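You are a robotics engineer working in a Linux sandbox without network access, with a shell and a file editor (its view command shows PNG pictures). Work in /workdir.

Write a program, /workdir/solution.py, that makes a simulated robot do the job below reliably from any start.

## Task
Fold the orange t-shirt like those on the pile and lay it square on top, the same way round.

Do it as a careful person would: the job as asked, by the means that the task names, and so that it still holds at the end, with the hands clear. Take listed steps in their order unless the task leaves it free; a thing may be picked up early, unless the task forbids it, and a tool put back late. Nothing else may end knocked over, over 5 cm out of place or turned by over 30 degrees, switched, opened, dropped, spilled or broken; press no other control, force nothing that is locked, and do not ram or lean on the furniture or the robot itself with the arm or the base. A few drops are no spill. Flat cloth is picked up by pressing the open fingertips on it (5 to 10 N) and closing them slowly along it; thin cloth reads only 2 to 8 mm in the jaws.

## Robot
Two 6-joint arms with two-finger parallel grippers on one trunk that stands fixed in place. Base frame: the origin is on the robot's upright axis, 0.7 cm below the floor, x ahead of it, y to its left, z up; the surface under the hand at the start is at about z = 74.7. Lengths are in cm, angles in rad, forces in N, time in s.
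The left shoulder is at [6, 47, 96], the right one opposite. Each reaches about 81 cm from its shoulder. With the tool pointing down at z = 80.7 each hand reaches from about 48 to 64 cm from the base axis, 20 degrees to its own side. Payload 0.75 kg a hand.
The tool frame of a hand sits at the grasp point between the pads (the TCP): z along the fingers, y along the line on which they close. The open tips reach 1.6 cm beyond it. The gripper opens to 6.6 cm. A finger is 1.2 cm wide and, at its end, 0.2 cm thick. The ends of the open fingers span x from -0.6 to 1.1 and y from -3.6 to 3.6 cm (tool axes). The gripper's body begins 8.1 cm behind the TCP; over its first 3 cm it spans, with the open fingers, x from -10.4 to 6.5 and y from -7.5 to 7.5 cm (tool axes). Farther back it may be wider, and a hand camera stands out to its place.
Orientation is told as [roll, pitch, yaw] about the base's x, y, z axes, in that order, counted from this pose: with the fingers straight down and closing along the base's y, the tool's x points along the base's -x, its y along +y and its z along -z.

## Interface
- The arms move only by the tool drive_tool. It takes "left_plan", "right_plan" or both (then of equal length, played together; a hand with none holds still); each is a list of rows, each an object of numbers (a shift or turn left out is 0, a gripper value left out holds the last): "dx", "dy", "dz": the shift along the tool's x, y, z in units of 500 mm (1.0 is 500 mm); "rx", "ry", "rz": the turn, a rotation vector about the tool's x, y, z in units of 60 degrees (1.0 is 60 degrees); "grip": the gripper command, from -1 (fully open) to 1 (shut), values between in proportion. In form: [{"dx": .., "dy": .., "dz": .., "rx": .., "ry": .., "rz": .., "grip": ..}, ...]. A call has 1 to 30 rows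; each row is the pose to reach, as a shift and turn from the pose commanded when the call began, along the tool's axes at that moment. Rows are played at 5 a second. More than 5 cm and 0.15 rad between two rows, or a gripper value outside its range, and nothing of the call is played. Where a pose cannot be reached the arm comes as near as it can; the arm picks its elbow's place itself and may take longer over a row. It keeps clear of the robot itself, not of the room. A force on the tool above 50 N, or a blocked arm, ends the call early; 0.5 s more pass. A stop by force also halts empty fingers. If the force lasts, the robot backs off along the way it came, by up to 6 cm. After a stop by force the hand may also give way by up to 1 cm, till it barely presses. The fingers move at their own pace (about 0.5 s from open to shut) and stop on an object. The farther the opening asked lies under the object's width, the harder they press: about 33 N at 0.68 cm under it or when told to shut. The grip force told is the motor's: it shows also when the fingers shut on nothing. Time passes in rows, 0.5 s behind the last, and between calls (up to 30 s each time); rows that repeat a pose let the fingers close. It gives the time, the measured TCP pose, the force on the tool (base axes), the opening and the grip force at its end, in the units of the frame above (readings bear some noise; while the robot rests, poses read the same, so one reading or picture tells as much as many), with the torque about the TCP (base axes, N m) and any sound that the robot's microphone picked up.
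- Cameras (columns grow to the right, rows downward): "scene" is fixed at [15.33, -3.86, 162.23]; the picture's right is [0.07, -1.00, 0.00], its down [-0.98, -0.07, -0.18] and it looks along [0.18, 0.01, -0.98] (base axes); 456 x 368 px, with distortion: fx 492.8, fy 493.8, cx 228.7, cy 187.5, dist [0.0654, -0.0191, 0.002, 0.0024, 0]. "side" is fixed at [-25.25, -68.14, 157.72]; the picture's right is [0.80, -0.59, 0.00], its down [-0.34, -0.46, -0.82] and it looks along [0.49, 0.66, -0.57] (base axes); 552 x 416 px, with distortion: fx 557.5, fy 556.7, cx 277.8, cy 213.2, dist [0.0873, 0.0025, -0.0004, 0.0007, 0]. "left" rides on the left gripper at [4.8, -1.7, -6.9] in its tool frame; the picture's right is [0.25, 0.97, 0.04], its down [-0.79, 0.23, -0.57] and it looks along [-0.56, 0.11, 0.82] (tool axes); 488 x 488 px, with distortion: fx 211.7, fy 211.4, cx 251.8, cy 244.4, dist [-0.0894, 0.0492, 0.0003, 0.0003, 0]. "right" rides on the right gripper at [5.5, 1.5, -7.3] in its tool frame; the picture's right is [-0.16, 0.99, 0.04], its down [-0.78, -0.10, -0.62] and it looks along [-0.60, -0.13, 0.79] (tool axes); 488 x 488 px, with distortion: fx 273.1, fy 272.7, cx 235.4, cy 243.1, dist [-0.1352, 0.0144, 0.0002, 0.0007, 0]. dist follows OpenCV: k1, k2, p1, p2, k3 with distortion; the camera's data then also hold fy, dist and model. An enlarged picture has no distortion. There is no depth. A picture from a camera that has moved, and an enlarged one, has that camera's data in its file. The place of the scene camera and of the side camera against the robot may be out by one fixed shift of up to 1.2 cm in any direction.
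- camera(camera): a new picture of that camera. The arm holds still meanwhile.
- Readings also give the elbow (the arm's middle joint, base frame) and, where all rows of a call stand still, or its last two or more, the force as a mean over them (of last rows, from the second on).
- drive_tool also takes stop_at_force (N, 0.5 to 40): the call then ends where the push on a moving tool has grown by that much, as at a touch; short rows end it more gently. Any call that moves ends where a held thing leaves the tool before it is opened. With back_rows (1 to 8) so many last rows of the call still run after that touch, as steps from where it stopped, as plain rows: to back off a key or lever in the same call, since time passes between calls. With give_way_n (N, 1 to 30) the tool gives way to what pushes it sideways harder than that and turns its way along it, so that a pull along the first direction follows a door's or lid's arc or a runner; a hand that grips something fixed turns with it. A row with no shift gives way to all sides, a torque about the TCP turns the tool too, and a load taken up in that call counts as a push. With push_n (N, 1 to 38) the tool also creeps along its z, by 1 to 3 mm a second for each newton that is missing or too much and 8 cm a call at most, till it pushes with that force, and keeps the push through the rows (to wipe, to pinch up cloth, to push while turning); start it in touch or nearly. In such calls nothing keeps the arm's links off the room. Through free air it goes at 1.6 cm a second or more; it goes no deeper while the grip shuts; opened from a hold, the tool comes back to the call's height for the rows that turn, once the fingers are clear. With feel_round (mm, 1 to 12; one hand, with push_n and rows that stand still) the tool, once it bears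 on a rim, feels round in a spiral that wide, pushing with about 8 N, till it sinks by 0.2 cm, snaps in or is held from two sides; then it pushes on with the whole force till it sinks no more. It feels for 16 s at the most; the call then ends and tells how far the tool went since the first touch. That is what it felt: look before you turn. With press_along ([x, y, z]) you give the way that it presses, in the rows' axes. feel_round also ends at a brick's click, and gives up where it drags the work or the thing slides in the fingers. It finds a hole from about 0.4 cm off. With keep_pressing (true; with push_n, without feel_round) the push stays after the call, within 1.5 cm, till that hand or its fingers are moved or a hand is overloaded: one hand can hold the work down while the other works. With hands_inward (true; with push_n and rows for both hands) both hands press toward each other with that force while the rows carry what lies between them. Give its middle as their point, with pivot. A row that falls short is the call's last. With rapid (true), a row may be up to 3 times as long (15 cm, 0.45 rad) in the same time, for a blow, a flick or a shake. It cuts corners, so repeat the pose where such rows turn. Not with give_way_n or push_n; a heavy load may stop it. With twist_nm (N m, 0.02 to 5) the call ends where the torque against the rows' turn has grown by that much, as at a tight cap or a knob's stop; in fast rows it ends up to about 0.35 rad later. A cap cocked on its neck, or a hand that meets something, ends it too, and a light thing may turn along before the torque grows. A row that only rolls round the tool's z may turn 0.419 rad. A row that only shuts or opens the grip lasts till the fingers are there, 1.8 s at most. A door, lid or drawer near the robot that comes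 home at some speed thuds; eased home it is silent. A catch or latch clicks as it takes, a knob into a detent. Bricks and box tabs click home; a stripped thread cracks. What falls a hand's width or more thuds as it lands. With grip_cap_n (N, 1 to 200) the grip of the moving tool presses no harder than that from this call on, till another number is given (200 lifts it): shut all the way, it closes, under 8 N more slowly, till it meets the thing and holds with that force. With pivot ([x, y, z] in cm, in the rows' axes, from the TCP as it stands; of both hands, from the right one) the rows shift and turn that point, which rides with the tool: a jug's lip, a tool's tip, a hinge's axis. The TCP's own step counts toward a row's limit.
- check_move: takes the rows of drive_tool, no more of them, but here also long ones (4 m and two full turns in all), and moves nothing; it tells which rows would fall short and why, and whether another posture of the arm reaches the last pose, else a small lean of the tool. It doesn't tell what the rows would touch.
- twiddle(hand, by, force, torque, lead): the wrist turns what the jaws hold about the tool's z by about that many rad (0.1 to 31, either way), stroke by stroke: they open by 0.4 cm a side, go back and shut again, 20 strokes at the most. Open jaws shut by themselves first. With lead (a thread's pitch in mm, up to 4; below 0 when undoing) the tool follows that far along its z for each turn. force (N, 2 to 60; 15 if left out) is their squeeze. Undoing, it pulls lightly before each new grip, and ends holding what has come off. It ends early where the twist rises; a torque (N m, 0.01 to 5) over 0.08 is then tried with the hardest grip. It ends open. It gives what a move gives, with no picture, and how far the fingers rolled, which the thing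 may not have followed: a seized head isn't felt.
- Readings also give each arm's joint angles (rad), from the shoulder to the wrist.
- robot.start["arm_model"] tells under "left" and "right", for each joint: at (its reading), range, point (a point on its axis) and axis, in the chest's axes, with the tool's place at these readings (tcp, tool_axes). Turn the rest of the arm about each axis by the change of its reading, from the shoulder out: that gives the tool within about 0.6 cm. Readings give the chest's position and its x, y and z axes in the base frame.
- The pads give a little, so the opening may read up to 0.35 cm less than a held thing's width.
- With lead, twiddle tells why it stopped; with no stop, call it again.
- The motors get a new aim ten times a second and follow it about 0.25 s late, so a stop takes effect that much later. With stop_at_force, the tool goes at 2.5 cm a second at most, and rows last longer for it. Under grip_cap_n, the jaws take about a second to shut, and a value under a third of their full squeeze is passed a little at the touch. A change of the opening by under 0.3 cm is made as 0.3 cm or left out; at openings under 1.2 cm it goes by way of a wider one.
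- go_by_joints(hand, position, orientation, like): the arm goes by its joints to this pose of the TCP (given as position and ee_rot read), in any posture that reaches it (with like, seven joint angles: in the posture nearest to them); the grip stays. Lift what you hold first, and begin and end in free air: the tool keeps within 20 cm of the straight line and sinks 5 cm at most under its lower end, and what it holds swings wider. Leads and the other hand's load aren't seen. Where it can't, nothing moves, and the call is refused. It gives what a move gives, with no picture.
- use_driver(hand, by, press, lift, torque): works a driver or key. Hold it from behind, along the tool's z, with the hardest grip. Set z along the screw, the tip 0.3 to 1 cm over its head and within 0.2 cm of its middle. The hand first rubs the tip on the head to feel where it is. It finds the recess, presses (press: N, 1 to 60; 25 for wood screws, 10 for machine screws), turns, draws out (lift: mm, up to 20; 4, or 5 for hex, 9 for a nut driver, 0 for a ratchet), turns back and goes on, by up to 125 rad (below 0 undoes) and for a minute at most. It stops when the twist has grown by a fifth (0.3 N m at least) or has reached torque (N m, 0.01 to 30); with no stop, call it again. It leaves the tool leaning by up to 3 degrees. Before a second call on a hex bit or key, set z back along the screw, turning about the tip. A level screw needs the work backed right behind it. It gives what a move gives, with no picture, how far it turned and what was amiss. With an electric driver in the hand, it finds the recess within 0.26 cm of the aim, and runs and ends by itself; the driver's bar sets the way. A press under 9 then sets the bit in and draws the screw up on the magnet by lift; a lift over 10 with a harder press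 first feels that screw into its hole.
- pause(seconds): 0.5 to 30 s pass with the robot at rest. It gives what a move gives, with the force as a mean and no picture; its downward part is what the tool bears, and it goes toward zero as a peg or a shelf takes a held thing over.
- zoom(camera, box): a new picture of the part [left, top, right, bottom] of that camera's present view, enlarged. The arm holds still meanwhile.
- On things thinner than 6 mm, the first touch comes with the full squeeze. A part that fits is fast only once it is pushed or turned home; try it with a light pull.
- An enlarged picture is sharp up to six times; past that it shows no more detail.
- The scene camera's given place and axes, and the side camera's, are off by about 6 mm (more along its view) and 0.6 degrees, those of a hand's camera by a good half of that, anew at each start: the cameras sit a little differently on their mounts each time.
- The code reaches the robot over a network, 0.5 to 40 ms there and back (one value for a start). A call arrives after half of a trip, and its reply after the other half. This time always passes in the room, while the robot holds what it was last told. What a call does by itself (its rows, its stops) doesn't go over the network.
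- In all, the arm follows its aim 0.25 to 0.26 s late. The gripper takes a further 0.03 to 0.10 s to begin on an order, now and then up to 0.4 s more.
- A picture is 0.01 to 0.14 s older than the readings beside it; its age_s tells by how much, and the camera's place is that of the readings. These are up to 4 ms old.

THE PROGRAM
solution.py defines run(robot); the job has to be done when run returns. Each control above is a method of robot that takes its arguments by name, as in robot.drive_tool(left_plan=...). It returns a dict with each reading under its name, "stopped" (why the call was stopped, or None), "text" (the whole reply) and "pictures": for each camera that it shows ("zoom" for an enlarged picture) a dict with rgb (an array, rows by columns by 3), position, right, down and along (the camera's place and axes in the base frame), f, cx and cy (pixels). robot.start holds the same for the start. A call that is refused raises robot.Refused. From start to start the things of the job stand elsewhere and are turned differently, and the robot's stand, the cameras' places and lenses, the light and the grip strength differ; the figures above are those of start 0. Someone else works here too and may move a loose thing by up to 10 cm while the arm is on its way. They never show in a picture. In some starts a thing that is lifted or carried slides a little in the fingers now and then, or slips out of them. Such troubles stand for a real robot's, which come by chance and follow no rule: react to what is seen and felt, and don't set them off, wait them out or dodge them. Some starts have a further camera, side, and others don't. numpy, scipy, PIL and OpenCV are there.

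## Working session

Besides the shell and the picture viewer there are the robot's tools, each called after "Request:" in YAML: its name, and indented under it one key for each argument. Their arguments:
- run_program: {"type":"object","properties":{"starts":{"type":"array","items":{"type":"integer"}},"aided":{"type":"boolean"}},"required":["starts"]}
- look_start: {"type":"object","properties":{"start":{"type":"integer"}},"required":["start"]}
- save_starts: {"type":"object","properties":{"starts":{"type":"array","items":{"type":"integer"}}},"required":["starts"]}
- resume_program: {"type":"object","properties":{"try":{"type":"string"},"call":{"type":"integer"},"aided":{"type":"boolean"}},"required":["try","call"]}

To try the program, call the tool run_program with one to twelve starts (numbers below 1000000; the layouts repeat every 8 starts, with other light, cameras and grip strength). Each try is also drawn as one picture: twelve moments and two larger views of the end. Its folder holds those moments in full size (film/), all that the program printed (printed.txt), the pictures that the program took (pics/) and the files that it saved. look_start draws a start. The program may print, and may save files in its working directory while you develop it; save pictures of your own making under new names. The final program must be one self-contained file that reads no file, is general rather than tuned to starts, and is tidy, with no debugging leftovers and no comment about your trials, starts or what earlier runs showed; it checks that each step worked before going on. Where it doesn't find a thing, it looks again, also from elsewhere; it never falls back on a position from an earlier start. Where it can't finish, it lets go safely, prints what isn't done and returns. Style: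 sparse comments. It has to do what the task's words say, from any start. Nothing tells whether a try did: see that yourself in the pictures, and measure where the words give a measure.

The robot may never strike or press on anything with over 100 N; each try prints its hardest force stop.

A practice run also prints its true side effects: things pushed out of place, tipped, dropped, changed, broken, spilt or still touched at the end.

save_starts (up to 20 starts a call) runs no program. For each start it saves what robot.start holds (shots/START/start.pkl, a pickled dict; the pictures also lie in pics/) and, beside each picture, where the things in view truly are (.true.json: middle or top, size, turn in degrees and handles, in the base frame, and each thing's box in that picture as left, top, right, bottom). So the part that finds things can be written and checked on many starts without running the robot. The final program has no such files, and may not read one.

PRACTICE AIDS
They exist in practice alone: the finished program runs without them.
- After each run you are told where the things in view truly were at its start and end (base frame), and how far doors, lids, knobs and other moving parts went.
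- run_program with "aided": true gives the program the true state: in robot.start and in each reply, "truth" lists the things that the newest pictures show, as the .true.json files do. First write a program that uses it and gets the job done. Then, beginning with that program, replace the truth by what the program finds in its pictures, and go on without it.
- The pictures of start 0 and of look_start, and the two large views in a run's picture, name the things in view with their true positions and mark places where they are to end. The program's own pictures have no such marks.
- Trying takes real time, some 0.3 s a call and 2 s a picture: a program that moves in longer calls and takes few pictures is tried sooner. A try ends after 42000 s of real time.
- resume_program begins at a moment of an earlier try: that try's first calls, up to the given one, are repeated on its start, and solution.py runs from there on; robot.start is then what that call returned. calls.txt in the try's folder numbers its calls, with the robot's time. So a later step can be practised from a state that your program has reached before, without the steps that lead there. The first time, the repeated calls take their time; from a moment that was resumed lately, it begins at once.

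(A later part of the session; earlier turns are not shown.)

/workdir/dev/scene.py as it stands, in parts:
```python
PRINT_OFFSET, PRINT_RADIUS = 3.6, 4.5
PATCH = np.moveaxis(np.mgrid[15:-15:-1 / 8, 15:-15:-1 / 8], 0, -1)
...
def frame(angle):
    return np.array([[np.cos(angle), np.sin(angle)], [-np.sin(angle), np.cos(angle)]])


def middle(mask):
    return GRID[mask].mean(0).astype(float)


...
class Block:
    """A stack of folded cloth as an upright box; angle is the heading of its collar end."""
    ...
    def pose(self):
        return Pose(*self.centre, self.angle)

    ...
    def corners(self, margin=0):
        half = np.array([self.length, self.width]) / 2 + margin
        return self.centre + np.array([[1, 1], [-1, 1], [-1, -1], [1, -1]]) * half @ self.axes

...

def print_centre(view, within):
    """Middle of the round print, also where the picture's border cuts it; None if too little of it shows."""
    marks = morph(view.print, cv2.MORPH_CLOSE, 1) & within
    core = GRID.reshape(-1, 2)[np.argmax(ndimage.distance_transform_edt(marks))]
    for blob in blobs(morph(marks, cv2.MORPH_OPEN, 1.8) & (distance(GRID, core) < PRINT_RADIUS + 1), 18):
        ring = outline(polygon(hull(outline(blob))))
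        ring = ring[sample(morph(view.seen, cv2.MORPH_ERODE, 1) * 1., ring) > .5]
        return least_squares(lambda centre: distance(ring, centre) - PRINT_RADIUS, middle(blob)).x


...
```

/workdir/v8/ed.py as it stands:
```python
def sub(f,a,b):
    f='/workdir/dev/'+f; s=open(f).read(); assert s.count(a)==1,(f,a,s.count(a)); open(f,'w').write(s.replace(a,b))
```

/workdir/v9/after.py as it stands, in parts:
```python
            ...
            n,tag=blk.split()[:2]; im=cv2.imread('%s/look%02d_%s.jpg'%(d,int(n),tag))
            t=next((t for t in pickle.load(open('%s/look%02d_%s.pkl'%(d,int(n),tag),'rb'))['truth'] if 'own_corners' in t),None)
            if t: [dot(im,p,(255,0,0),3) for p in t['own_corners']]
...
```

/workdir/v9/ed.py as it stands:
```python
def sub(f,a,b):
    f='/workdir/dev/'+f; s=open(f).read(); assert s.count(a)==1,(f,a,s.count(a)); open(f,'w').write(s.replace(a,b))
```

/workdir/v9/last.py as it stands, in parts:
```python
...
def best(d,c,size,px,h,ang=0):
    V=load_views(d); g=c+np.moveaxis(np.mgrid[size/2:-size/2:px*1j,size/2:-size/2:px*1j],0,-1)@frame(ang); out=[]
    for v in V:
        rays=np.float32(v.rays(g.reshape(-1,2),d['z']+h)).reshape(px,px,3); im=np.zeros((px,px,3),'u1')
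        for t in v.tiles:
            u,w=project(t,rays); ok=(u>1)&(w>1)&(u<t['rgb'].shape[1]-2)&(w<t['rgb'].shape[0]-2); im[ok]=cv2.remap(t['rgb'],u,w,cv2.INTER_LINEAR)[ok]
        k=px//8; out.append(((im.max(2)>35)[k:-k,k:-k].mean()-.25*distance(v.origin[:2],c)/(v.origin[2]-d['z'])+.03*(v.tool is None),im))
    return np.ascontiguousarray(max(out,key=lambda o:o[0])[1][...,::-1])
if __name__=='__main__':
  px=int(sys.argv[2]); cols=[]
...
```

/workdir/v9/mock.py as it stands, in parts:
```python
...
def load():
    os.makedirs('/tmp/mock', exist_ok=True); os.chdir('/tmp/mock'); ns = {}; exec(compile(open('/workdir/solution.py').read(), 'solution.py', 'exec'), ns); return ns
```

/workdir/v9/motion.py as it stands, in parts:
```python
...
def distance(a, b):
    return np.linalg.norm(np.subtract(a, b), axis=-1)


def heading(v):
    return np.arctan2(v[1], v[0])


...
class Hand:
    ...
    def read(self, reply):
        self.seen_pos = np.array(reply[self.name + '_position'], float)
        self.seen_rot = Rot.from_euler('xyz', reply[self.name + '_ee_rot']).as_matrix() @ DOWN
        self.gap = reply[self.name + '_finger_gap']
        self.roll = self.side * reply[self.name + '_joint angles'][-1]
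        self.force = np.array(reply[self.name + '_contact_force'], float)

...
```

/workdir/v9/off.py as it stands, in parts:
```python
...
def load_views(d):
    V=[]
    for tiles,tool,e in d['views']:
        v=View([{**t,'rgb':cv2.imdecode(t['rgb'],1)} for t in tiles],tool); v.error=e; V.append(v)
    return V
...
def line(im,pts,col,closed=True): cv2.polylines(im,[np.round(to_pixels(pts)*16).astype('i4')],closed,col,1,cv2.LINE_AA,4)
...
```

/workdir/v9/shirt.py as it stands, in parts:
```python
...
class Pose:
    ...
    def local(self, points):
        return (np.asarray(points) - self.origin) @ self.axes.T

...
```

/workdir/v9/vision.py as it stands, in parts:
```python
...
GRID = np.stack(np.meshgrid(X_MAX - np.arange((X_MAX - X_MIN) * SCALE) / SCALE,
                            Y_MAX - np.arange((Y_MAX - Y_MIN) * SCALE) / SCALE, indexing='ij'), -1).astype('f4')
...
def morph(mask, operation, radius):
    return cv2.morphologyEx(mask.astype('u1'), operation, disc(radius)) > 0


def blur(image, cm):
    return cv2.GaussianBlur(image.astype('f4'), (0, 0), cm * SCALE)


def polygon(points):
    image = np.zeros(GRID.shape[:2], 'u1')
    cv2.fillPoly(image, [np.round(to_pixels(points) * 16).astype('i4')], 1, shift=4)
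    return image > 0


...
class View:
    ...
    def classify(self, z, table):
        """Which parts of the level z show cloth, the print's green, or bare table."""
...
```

View /workdir/m.png

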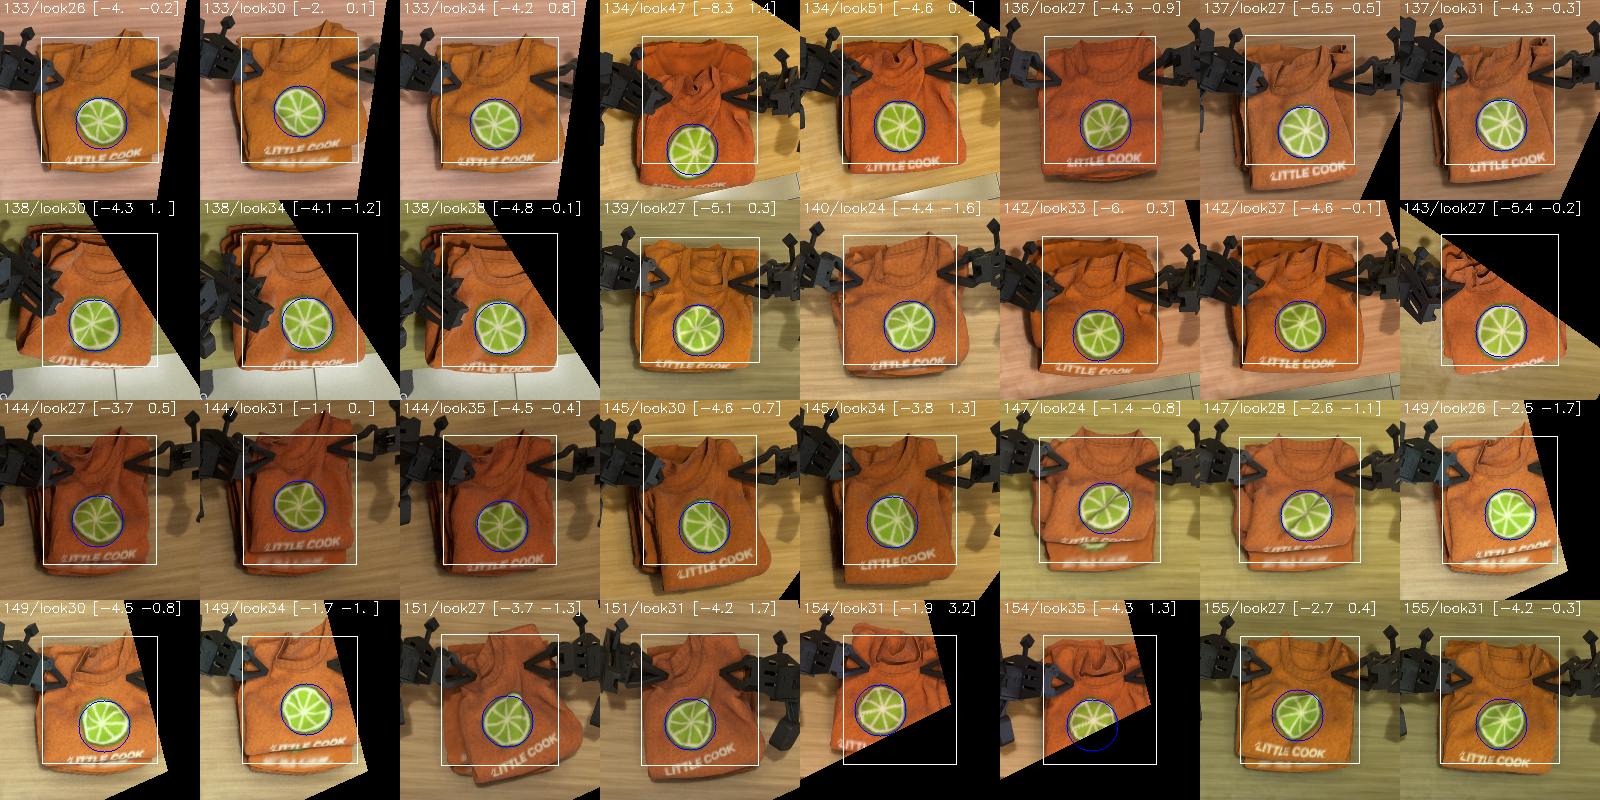

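```bash
cd /workdir/dev; python3 last.py 055 235 packet:34,top:34:0,top:34:1,top:34:2,pushed:36 144 145 147 149 151 154 155; for k in 151 144; do awk '/^CHECK/{n++} n>=1&&n<3' ../runs/055_start$k/log.txt | grep -vE "^ snap|^ slabs|11[29]\.|120\." | cut -c1-140; done
```

```text
CHECK [ 0.56 -0.14] [1.47 1.41] [-3.89  1.64] [2.55 5.1  0.22]
  l t568.1 (8s) cmd [ 43.4 -12.6  85.8] err [-0.3  0.2 -1. ] F [-1.2  2.4  3.2] gap 0.00 
  r t568.1 (8s) cmd [ 43.5 -20.9  85.8] err [-0.3  0.2 -0.5] F [0.1 0.  2.5] gap 0.00 
  l t569.5 (15s) cmd [ 43.7 -12.8  81.8] err [-0.6  0.4 -1.3] F [-7.3  8.6  5. ] gap 0.00 
  r t569.5 (15s) cmd [ 43.8 -21.1  81.2] err [-0.9  0.1 -0.7] F [-4.  -0.1  3.8] gap 0.00 
  l t570.2 (21s) cmd [ 44.  -12.9  82.1] err [-0.7  0.3 -1.4] F [-9.7  9.   3.5] gap 0.00 
  r t570.2 (21s) cmd [ 44.4 -21.   81.4] err [-0.8  0.1 -0.6] F [-5.8 -0.8  2.7] gap 0.00 
  l t574.4 (75s) cmd [44.1 -6.3 93.2] err [-0.7  0.2 -3.3] F [-1.3  0.1 -4.2] gap 0.00 
  r t574.4 (75s) cmd [ 44.4 -27.5  92.4] err [-0.6  0.2 -1.5] F [-0.9  0.8 -3.8] gap 0.00 
follow 0.6940298507462687 22.368443291819414 20.301402231564595 8.174414085918878
LOOK 42 top area 0 [[48.9, -11.8, 79.4], [42.7, -21.6, 80.1], [39.2, -13.7, 78.7], [37.4, -10.3, 79.2]] [48.5, -9.4, 80.4] 0.26 real 5211
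 true [[-13.7, 7.7], [-10.8, -10.4], [9.4, -7.9], [8.0, 9.7]] pile [[-9.7, 8.9], [-9.0, -9.6], [9.2, -9.8], [11.6, 8.6]] neck [8.45 7.04] th
CHECK [0.77 0.85] [1.67 1.01] [-4.02  2.63] [2.25 4.35 0.13]
PRE the print does not lie as on the pile
  l t598.3 (8s) cmd [ 36.4 -12.6  85.8] err [-0.   0.4 -0.8] F [ 0.7 -0.1  2.8] gap 0.00 
  r t598.3 (8s) cmd [ 36.5 -21.   85.8] err [-0.3  0.1 -0.2] F [ 1.4 -1.5  2.6] gap 0.00 
  l t599.6 (18s) cmd [ 36.5 -13.1  81.6] err [-0.2  0.6 -1.2] F [-4.4  6.7  5.3] gap 0.00 
  r t599.6 (18s) cmd [ 36.8 -21.1  81. ] err [-0.8 -0.  -0.5] F [-4.7 -0.2  3.6] gap 0.00 
  l t600.3 (19s) cmd [ 36.6 -13.2  81.9] err [-0.2  0.6 -1.4] F [-5.1  8.1  4. ] gap 0.00 
  r t600.3 (19s) cmd [ 37.3 -21.   81.3] err [-0.8 -0.  -0.6] F [-4.2 -0.3  0.9] gap 0.00 
  l t604.5 (53s) cmd [36.6 -6.8 93.1] err [-0.7  0.3 -3. ] F [ 0.   0.2 -4.1] gap 0.00 
  r t604.5 (53s) cmd [ 37.4 -27.4  92.3] err [-0.8  0.1 -1.2] F [-1.4  0.6 -3.7] gap 0.00 
follow 0.7031802120141343 22.40717506489244 20.56790473838958 7.9760161424216545
LOOK 46 top area 0 [[48.8, -11.7, 79.4], [42.5, -21.4, 80.1], [39.0, -13.5, 78.7], [37.1, -10.0, 78.9]] [48.4, -9.1, 80.4] 0.26 real 5339
 true [[-13.6, 8.4], [-11.2, -9.8], [9.2, -7.8], [8.1, 9.8]] pile [[-9.8, 9.1], [-9.1, -9.4], [9.2, -9.9], [11.6, 8.5]] neck [8.45 7.24] thi
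CHECK [0.37 0.07] [0.37 0.42] [-4.18 -0.38] [2.1  5.1  0.21]
  l t574.1 (8s) cmd [ 44.6 -12.9  86.3] err [ 0.1  0.6 -1.7] F [-10.2   9.8   2.1] gap 0.00 
  r t574.1 (8s) cmd [ 43.9 -21.2  86.3] err [-0.3  0.1 -0.1] F [1.5 1.  2.8] gap 0.00 
  l t575.4 (11s) cmd [ 44.5 -13.5  83. ] err [-0.1  0.6 -1.6] F [-9.2 10.4  4.7] gap 0.00 
  r t575.4 (11s) cmd [ 44.2 -21.3  81.5] err [-0.9  0.1 -0.5] F [-5.9 -1.   4.8] gap 0.00 
  l t576.1 (14s) cmd [ 44.7 -13.5  82.9] err [-0.   0.3 -1.1] F [ 2.8 -1.7  1.5] gap 0.00 
  r t576.1 (14s) cmd [ 44.8 -21.3  81.8] err [-0.8  0.  -0.6] F [-6.7 -0.5  3.3] gap 0.00 
  l t580.3 (56s) cmd [45.2 -6.7 93.5] err [-0.7  0.3 -3.4] F [ 0.3 -0.3 -4.4] gap 0.00 
  r t580.3 (56s) cmd [ 44.2 -27.7  92.9] err [-0.8  0.1 -1.5] F [-0.4  1.1 -4. ] gap 0.00 
follow 0.8468848996832101 21.671802020978774 18.913198353500395 6.833498226377905
LOOK 46 top area 0 [[47.3, -15.6, 80.3], [47.6, -18.1, 80.6], [33.5, -18.2, 81.0], [38.9, -16.7, 79.7]] [50.7, -15.8, 81.1] 0.23 real 5243
 true [[-11.0, -9.8], [11.4, -9.0], [9.9, 7.2], [-11.5, 8.3]] pile [[-11.6, -6.8], [9.0, -9.7], [11.6, 8.6], [-9.5, 9.2]] neck [10.52  1.45]
CHECK [0.67 0.05] [0.58 0.32] [-4.13  0.03] [1.8  4.95 0.14]
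  l t604.7 (8s) cmd [ 37.6 -12.3  86.3] err [-0.   0.2 -0.8] F [ 0.5 -2.5  1.5] gap 0.00 
  r t604.7 (8s) cmd [ 37.  -20.7  86.3] err [-0.3  0.2 -0.2] F [1.7 0.9 2.1] gap 0.00 
  l t606.0 (19s) cmd [ 37.6 -12.5  82.2] err [-0.1  0.5 -1.2] F [-6.   7.1  4.6] gap 0.00 
  r t606.0 (19s) cmd [ 37.3 -20.9  81.6] err [-0.7 -0.1 -0.4] F [-4.5  0.   4.7] gap 0.00 
  l t606.7 (15s) cmd [ 37.7 -12.8  82.5] err [ 0.   0.7 -1.3] F [-6.6  8.9  3.7] gap 0.00 
  r t606.7 (15s) cmd [ 37.7 -20.5  81.8] err [-0.5 -0.3 -0.4] F [-4.7 -1.8  2.8] gap 0.00 
  l t610.9 (36s) cmd [38.1 -6.5 93.7] err [-0.7  0.3 -3.2] F [-1.   0.6 -4.4] gap 0.00 
  r t610.9 (36s) cmd [ 37.  -26.8  92.8] err [-0.7  0.1 -1.3] F [-1.6  0.8 -4.1] gap 0.00 
follow 0.8586171310629515 21.885087979059517 19.35969789637607 6.507880045063316
LOOK 50 top area 0 [[47.0, -15.4, 80.2], [47.6, -17.8, 80.6], [33.4, -18.0, 81.0], [38.9, -16.5, 79.7]] [50.5, -15.4, 81.0] 0.24 real 5352
 true [[-10.8, -9.6], [11.3, -8.7], [9.9, 7.7], [-11.8, 8.5]] pile [[-11.6, -6.7], [9.1, -9.7], [11.6, 8.6], [-9.6, 9.2]] neck [10.29  1.83]
```

View /workdir/m.png

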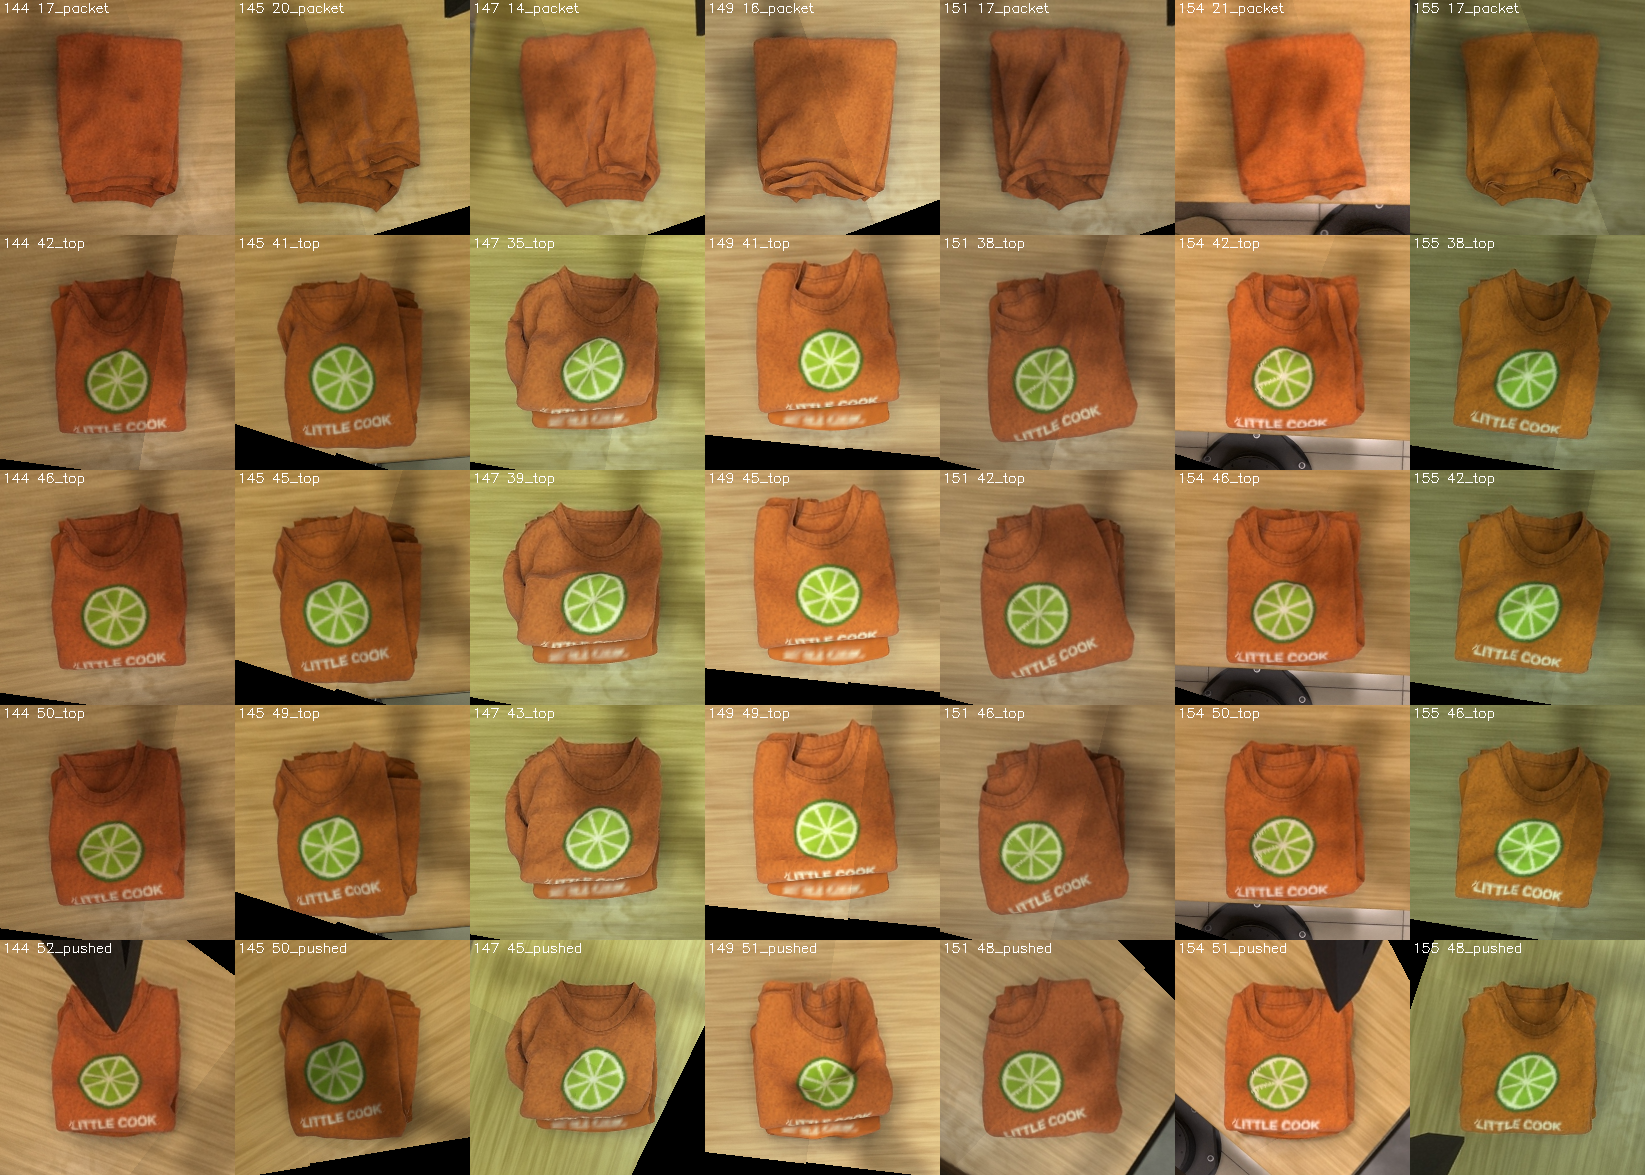

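```bash
cd /workdir/dev; awk '/^FAILED/{n++} n>=1' ../runs/055_start149/log.txt | grep -vE "^ snap|11[29]\.|120\." | cut -c1-200; grep -E "^(push |home)" ../runs/05[45]*/log.txt | cut -c9-150; python3 last.py 054,055 270 top:36,pushed:38:0,pushed:38:1 133 149 136 140 155 147
```

```text
FAILED the shirt sticks out from the pile
  l t598.1 (1s) cmd [ 30.  45. 122.] err [ 0.  -0.1 -0.5] F [-4.2  1.8 -6. ] gap 6.58 
  r t598.1 (1s) cmd [ 30. -45. 122.] err [ 0.1  0.1 -0.6] F [-3.5  0.1 -5. ] gap 6.59 
push [ 40.11 -16.36] -2 to [ 53.49 -20.06] -2 fingers [-10.71   2.62] 0 11 right 11
  r t604.2 (5s) cmd [ 26.4 -13.3  79.9] err [ 0.1 -0.  -0.1] F [1.2 0.9 3.1] gap 6.59 
  r t604.9 (2s) cmd [ 26.3 -13.3  77. ] err [ 0.2 -0.1 -0.1] F [1.5 0.8 1.2] gap 6.59 
  r t607.8 (40s) cmd [ 43.8 -17.2  76.8] err [-1.1 -0.  -0.7] F [-7.  -3.7  3. ] gap 6.59 
  r t608.5 (11s) cmd [ 44.9 -17.1  77.5] err [-1.  -0.2 -0.8] F [-5.7 -4.8  2. ] gap 6.59 
  r t610.2 (23s) cmd [ 40.4 -17.3  93.5] err [-0.3 -0.5 -2. ] F [-0.3 -0.9 -3.6] gap 6.59 
follow 0.72375 21.594429737876943 19.80894126240111 7.658238334017478
pile [ 56.48 -19.32] 10 [21.42 19.52  5.21]
LOOK 50 pushed area 0 [[67.1, -17.3, 81.1], [67.5, -20.4, 79.7], [51.7, -18.4, 80.1], [58.0, -13.8, 79.4]] [66.0, -18.7, 82.7] 0.24 real 5286
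 slabs [[54.4, -19.8]]
 true [[-7.4, 10.6], [-7.6, -10.1], [11.8, -8.3], [13.5, 6.9]] pile [[-7.5, 9.8], [-9.9, -8.7], [8.2, -10.4], [11.9, 7.9]] neck [11.62 -0.85] thick 4.3
push [ 56.48 -19.32] 10 to [ 53.49 -20.06] -2 fingers [10.71 -1.94] -180 4 left -1
push [ 56.48 -19.32] 10 to [ 40.  -22.5] 0 fingers [10.71  0.55] -180 13 left -1
  r t627.5 (3s) cmd [ 56.5 -19.3  86.2] err [-0.1 -0.  -0.7] F [1.2 0.6 2. ] gap 6.59 
  r t628.2 (2s) cmd [ 56.6 -19.3  83.9] err [-0.3 -0.1 -0.6] F [1.5 0.9 1.2] gap 6.59 
  r t630.1 (28s) cmd [ 51.2 -20.6  82.7] err [ 0.2 -0.4 -2.9] F [11.2  5.   1.4] gap 6.58 {'push_n': 4}
  r t632.0 (25s) cmd [ 51.4 -21.1  92.3] err [-0.5 -0.2 -1.8] F [-0.3  0.1 -3.4] gap 6.59 
follow 0.6881496881496881 21.960143673781474 19.0324403624936 7.86230811218071
pile [ 53.47 -21.11] -2 [21.42 19.52  5.21]
LOOK 51 pushed area 0 [[64.8, -18.9, 81.6], [65.0, -21.6, 80.7], [48.9, -19.4, 79.7], [55.8, -15.1, 79.3]] [61.8, -20.9, 83.1] 0.24 real 5363
 slabs [[52.4, -20.5], [52.9, -20.6]]
 true [[-9.3, 9.2], [-6.5, -11.3], [12.5, -6.6], [12.1, 8.6]] pile [[-9.2, 8.5], [-8.3, -10.3], [10.0, -9.0], [10.6, 9.6]] neck [ 9.41 -0.11] thick 5.0
home [ 53.49 -20.06] -1.5238625825890055
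DONE
real 5367.122875928879
054_start132/log.txt:home [ 38.74 -38.1 ] 48.42265629352592
054_start133/log.txt:push [ 40.44 -16.29] -3 to [ 53.36 -19.88] -3 fingers [-10.69   2.36] 0 10 right 10
054_start133/log.txt:home [ 53.36 -19.88] -2.8646733079931646
054_start134/log.txt:push [ 40.1  -16.07] -6 to [ 50.33 -34.28] 18 fingers [-5.43  9.79] -90 16 right 16
054_start134/log.txt:home [ 50.33 -34.28] 18.223831889980897
054_start135/log.txt:home [ 42.61 -45.09] 33.21799795127338
054_start136/log.txt:push [ 40.46 -16.92] -3 to [ 49.1  -36.84] 25 fingers [-3.52  9.49] -90 16 right 16
054_start136/log.txt:push [ 48.43 -40.4 ] 22 to [ 49.1  -36.84] 25 fingers [-5.31 -9.49] 90 4 right 4
054_start136/log.txt:home [ 49.1  -36.84] 24.522366176496657
054_start137/log.txt:push [ 40.43 -16.16] -3 to [ 48.43 -26.62] -33 fingers [-7.71  8.06] -69 10 right 10
054_start137/log.txt:home [ 48.43 -26.62] -33.44220006155901
054_start138/log.txt:push [ 40.5  -16.57] -7 to [ 41.88 -33.7 ] 42 fingers [-0.72  9.77] -90 13 right 13
054_start138/log.txt:push [ 41.57 -36.15] 34 to [ 41.88 -33.7 ] 42 fingers [-5.17 -9.77] 90 3 right 3
054_start138/log.txt:home [ 41.88 -33.7 ] 41.552578372909736
054_start139/log.txt:push [ 40.46 -15.67] -6 to [ 46.67 -44.64] -81 fingers [-7.94  8.47] -60 23 right 23
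054_start139/log.txt:home [ 46.67 -44.64] -80.8319058615248
054_start140/log.txt:push [ 39.71 -18.87] -3 to [ 38.36 -38.24] 49 fingers [1.79 9.56] -90 15 right 15
054_start140/log.txt:push [ 40.6  -37.85] 51 to [ 38.36 -38.24] 49 fingers [ 8.17 -8.08] 118 3 right 3
054_start140/log.txt:home [ 38.36 -38.24] 48.50276946054971
054_start141/log.txt:home [ 53.94 -19.88] -1.1522240391616811
054_start142/log.txt:push [ 40.06 -15.95] -2 to [ 51.12 -34.53] 19 fingers [-5.09  9.71] -90 16 right 16
054_start142/log.txt:home [ 51.12 -34.53] 18.647711900028444
054_start143/log.txt:push [ 39.5  -16.67] 2 to [ 42.79 -44.63] 33 fingers [0.76 9.9 ] -90 20 right 20
054_start143/log.txt:push [ 41.97 -46.74] 26 to [ 42.79 -44.63] 33 fingers [-6.75 -9.76] 88 3 right 3
054_start143/log.txt:home [ 42.79 -44.63] 32.73326053118771
055_start144/log.txt:push [ 40.29 -16.73] -5 to [ 49.41 -36.69] 26 fingers [-3.87  9.63] -90 16 right 16
055_start144/log.txt:push [ 47.91 -39.36] 18 to [ 49.41 -36.69] 26 fingers [-7.01 -9.11] 82 4 right 4
055_start144/log.txt:home [ 49.41 -36.69] 25.5314875237861
055_start145/log.txt:push [ 39.83 -16.29] -2 to [ 48.32 -26.31] -33 fingers [-8.15  7.91] -60 10 right 10
055_start145/log.txt:home [ 48.32 -26.31] -33.38167075545481
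055_start146/log.txt:home [ 42.05 -33.52] 41.81536892885023
055_start147/log.txt:push [ 39.98 -15.71] -6 to [ 46.87 -45.3 ] -82 fingers [-8.39  8.33] -49 23 right 23
055_start147/log.txt:push [ 48.38 -47.34] -70 to [ 46.87 -45.3 ] -82 fingers [10.65 -0.66] -180 3 right 3
055_start147/log.txt:home [ 46.87 -45.3 ] -81.87516899605282
055_start148/log.txt:home [ 39.04 -37.89] 48.99689425334461
055_start149/log.txt:push [ 40.11 -16.36] -2 to [ 53.49 -20.06] -2 fingers [-10.71   2.62] 0 11 right 11
055_start149/log.txt:push [ 56.48 -19.32] 10 to [ 53.49 -20.06] -2 fingers [10.71 -1.94] -180 4 left -1
055_start149/log.txt:push [ 56.48 -19.32] 10 to [ 40.  -22.5] 0 fingers [10.71  0.55] -180 13 left -1
055_start149/log.txt:home [ 53.49 -20.06] -1.5238625825890055
055_start150/log.txt:home [ 51.32 -34.21] 20.03116061587638
055_start151/log.txt:push [ 39.46 -16.79] 0 to [ 42.6  -45.14] 33 fingers [0.66 9.95] -90 21 right 21
055_start151/log.txt:push [ 41.4  -47.43] 31 to [ 42.6  -45.14] 33 fingers [-10.14  -7.18] 20 3 right 3
055_start151/log.txt:home [ 42.6  -45.14] 33.409516918713095
055_start152/log.txt:home [ 49.99 -36.67] 24.87048623637037
055_start153/log.txt:home [ 48.39 -26.41] -32.832658175338
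055_start154/log.txt:push [ 40.1  -16.61] 2 to [ 42.36 -32.98] 42 fingers [-0.14  9.58] -90 13 right 13
055_start154/log.txt:home [ 42.36 -32.98] 42.49358344827458
055_start155/log.txt:push [ 39.93 -15.23] -4 to [ 46.   -45.29] -79 fingers [-7.71  8.76] -68 23 right 23
055_start155/log.txt:push [ 42.9  -44.73] -92 to [ 46.   -45.29] -79 fingers [  1.85 -10.04] 90 4 right 4
055_start155/log.txt:home [ 46.   -45.29] -79.29694164961955
```

View /workdir/m.png

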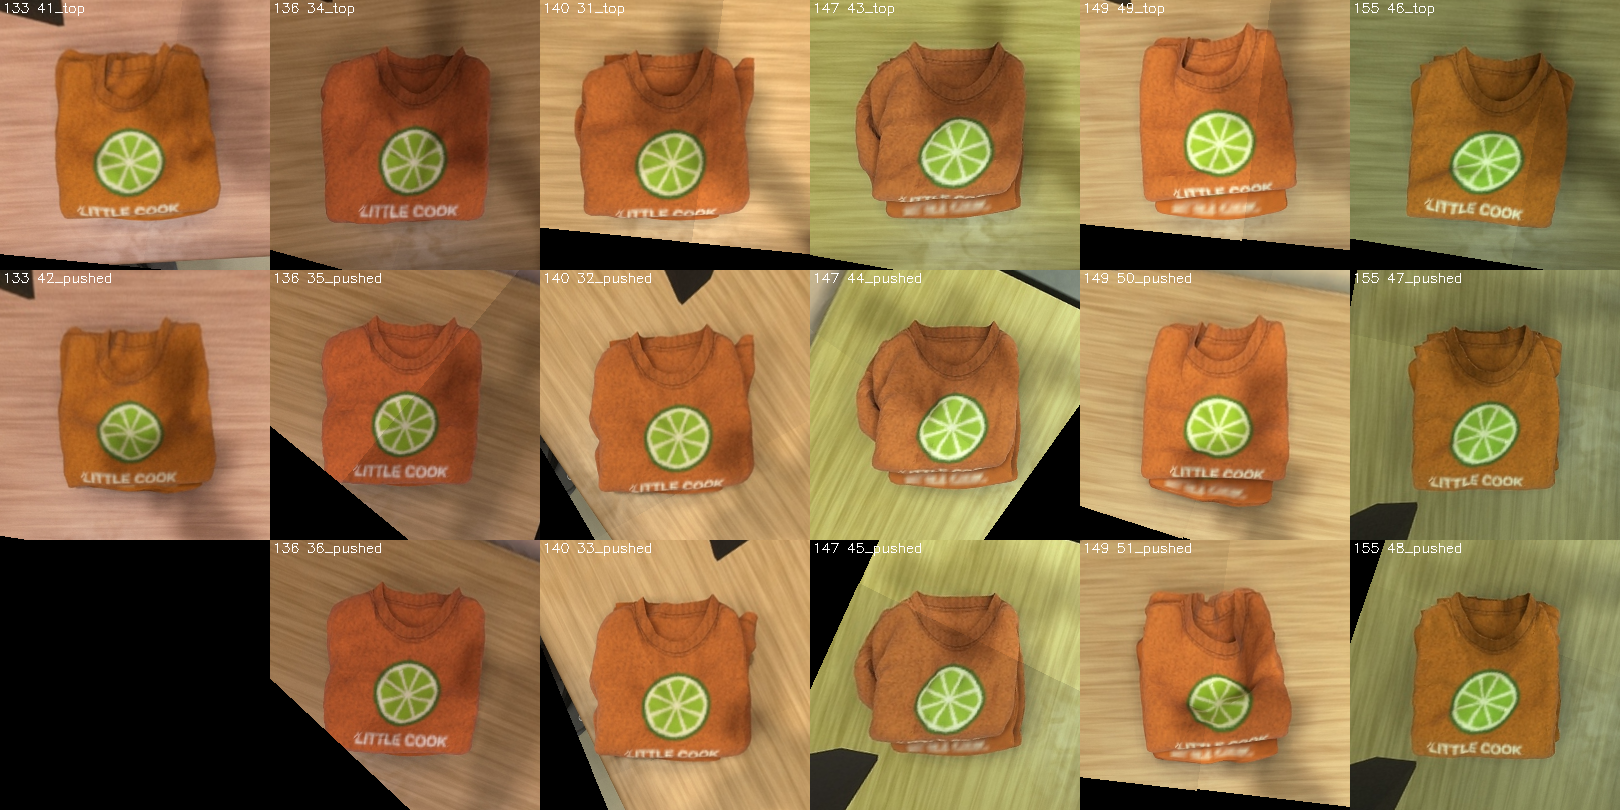

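```bash
cd /workdir/dev; PYTHONPATH=. python3 - <<'E'
from ed import sub
sub('scene.py','''def print_centre(view, within):
    """Middle of the round print, also where the picture's border cuts it; None if too little of it shows."""
    marks = morph(view.print, cv2.MORPH_CLOSE, 1) & within
''','''def find_print(view, pile):
    """Middle and turn of the round print in the pile's frame, also where the picture's border cuts it; None if too little shows."""
    marks = morph(view.print, cv2.MORPH_CLOSE, 1) & polygon(pile.corners(1))
''')
sub('scene.py','''        return least_squares(lambda centre: distance(ring, centre) - PRINT_RADIUS, middle(blob)).x
''','''        centre = least_squares(lambda centre: distance(ring, centre) - PRINT_RADIUS, middle(blob)).x
        inner = blob & (distance(GRID, centre) < PRINT_RADIUS - 1.3)
        light = (view.rgb[..., 2] - blur(view.rgb[..., 2], .5))[inner]
        hubs = centre + np.mgrid[-1:1.1:.2, -1:1.1:.2].reshape(2, -1).T
        waves = [light @ np.exp(1j * PRINT_SPOKES * (heading((GRID[inner] - hub).T) - pile.angle)) for hub in hubs]
        return np.append(pile.pose.local(centre), np.angle(max(waves, key=abs)) / PRINT_SPOKES)
''')
sub('scene.py','PRINT_OFFSET, PRINT_RADIUS = 3.6, 4.5','PRINT_OFFSET, PRINT_RADIUS, PRINT_SPOKES = 3.6, 4.5, 8')
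E
cat > t_lime.py <<'E'
import sys; A=sys.argv[2:]; TAG=sys.argv[1]; sys.argv=['x']
exec(open('last.py').read().split("if __name")[0])
ims=[]
for a in A:
  for f in sorted(glob.glob(f'/workdir/runs/{a}*/look*_{TAG}.pkl')):
    d=pickle.load(open(f,'rb')); p=d['pile']; pile=Block(p['centre'],p['angle'],p['length'],p['width'],p['height']); L=[]
    for v in load_views(d):
        v.classify(d['z']+pile.height+3,polygon(d['table'])); l=find_print(v,pile)
        if l is not None: L.append(l)
    px=200; S=34; im=best(d,pile.centre,S,px,pile.height+3,pile.angle)
    def uv(l): return tuple(int(x) for x in ((S/2-np.array(l)[::-1])/S*px))
    l=np.median(L,0)
    t=next(t for t in d['truth'] if 'own_corners' in t)
    print(f[14:],l,np.degrees(np.array(L)[:,2]).round(),'collar %.1f true %.1f'%(l[1]+12*l[2],pile.pose.local(t['neck'][:2])[1]))
    cv2.circle(im,uv(l[:2]),int(4.5/S*px),(255,0,0),1); cv2.line(im,uv(l[:2]-8*frame(l[2])[0]),uv(l[:2]+14*frame(l[2])[0]),(255,0,0),1)
    cv2.rectangle(im,uv([pile.length/2,pile.width/2]),uv([-pile.length/2,-pile.width/2]),(255,255,255),1)
    cv2.putText(im,f.split('start')[1][:10]+' %.0f'%np.degrees(l[2]),(2,12),0,.45,(255,255,255),1); ims.append(im)
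ims+=[ims[0]*0]*(-len(ims)%8)
cv2.imwrite('/workdir/m.png',np.vstack([np.hstack(ims[i:i+8]) for i in range(0,len(ims),8)]))
E
python3 t_lime.py lain 054 055
```

```text
054_start133/look26_lain.pkl [-4.04 -0.18 -0.32] [-18.] collar -4.0 true 1.4
054_start133/look30_lain.pkl [-2.    0.09 -0.34] [-19.] collar -4.0 true 1.2
054_start133/look34_lain.pkl [-4.17  0.77  0.39] [22.] collar 5.4 true 1.5
054_start134/look47_lain.pkl [-8.34  1.35  0.37] [21.] collar 5.8 true 0.9
054_start134/look51_lain.pkl [-4.56  0.03 -0.38] [-22.] collar -4.5 true 0.5
054_start136/look27_lain.pkl [-4.32 -0.91  0.36] [21.] collar 3.5 true -1.5
054_start137/look27_lain.pkl [-5.51 -0.55 -0.31] [-18.] collar -4.3 true 1.6
054_start137/look31_lain.pkl [-4.27 -0.29 -0.36] [-20.] collar -4.6 true 1.6
054_start138/look30_lain.pkl [-4.25  0.98  0.25] [14.] collar 4.0 true -0.2
054_start138/look34_lain.pkl [-4.08 -1.23 -0.37] [-21.] collar -5.6 true 0.0
054_start138/look38_lain.pkl [-4.81 -0.08  0.32] [19.] collar 3.8 true -0.1
054_start139/look27_lain.pkl [-5.11  0.29  0.26] [15.] collar 3.4 true -1.7
054_start140/look24_lain.pkl [-4.45 -1.63  0.38] [22.] collar 3.0 true 0.3
054_start142/look33_lain.pkl [-5.96  0.29  0.33] [19.] collar 4.3 true -0.2
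054_start142/look37_lain.pkl [-4.57 -0.13  0.34] [20.] collar 4.0 true -0.2
054_start143/look27_lain.pkl [-5.43 -0.2  -0.18] [-10.] collar -2.4 true 2.7
055_start144/look27_lain.pkl [-3.67  0.46 -0.38] [-22.] collar -4.1 true 2.1
055_start144/look31_lain.pkl [-1.14  0.   -0.34] [-19.] collar -4.0 true 1.7
055_start144/look35_lain.pkl [-4.54 -0.39 -0.27] [-15.] collar -3.6 true 1.7
055_start145/look30_lain.pkl [-4.61 -0.73 -0.15] [-9.] collar -2.5 true 3.3
055_start145/look34_lain.pkl [-3.79  1.35 -0.29] [-16.] collar -2.1 true 3.5
055_start147/look24_lain.pkl [-1.45 -0.83  0.16] [9.] collar 1.1 true -1.1
055_start147/look28_lain.pkl [-2.63 -1.06 -0.24] [-14.] collar -4.0 true -0.7
055_start149/look26_lain.pkl [-2.54 -1.75 -0.14] [-8.] collar -3.4 true 0.8
055_start149/look30_lain.pkl [-4.46 -0.79 -0.2 ] [-11.] collar -3.2 true 0.8
055_start149/look34_lain.pkl [-1.68 -1.04 -0.28] [-16.] collar -4.4 true 0.6
055_start151/look27_lain.pkl [-3.7  -1.31  0.21] [12.] collar 1.3 true 3.2
055_start151/look31_lain.pkl [-4.18  1.69 -0.04] [-2.] collar 1.2 true 4.6
055_start154/look31_lain.pkl [-1.86  3.23  0.21] [12.] collar 5.7 true 0.9
055_start154/look35_lain.pkl [-4.33  1.31 -0.39] [-22.] collar -3.4 true 0.3
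055_start155/look27_lain.pkl [-2.65  0.37  0.17] [10.] collar 2.4 true -1.9
055_start155/look31_lain.pkl [-4.19 -0.31  0.27] [15.] collar 2.9 true -1.8
```

View /workdir/m.png

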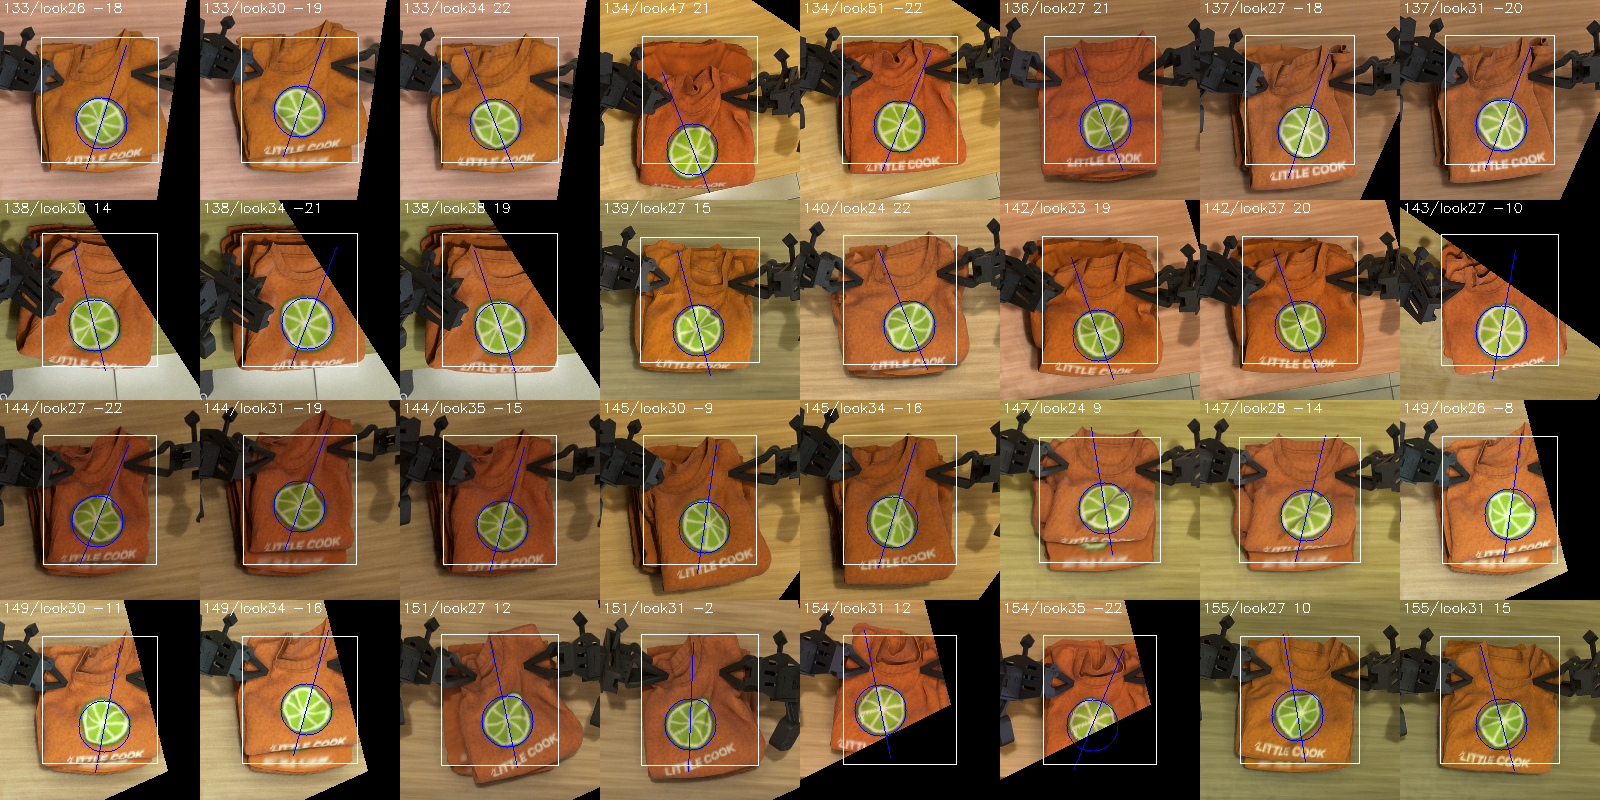

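```bash
cd /workdir/dev; python3 - <<'E'
import sys; sys.argv=['x']
exec(open('last.py').read().split("if __name")[0])
ims=[]
for f,h in (('054_start136/look34_top',3),('055_start144/look17_packet',0),('055_start149/look49_top',3),('055_start147/look14_packet',0)):
    d=pickle.load(open('/workdir/runs/'+f+'.pkl','rb')); p=d['pile']
    ims.append(best(d,p['centre']-3.6*frame(p['angle'])[0],20,400,p['height']+h,p['angle']))
cv2.imwrite('/workdir/m.png',np.hstack(ims))
E
```

```text
(no output)
```

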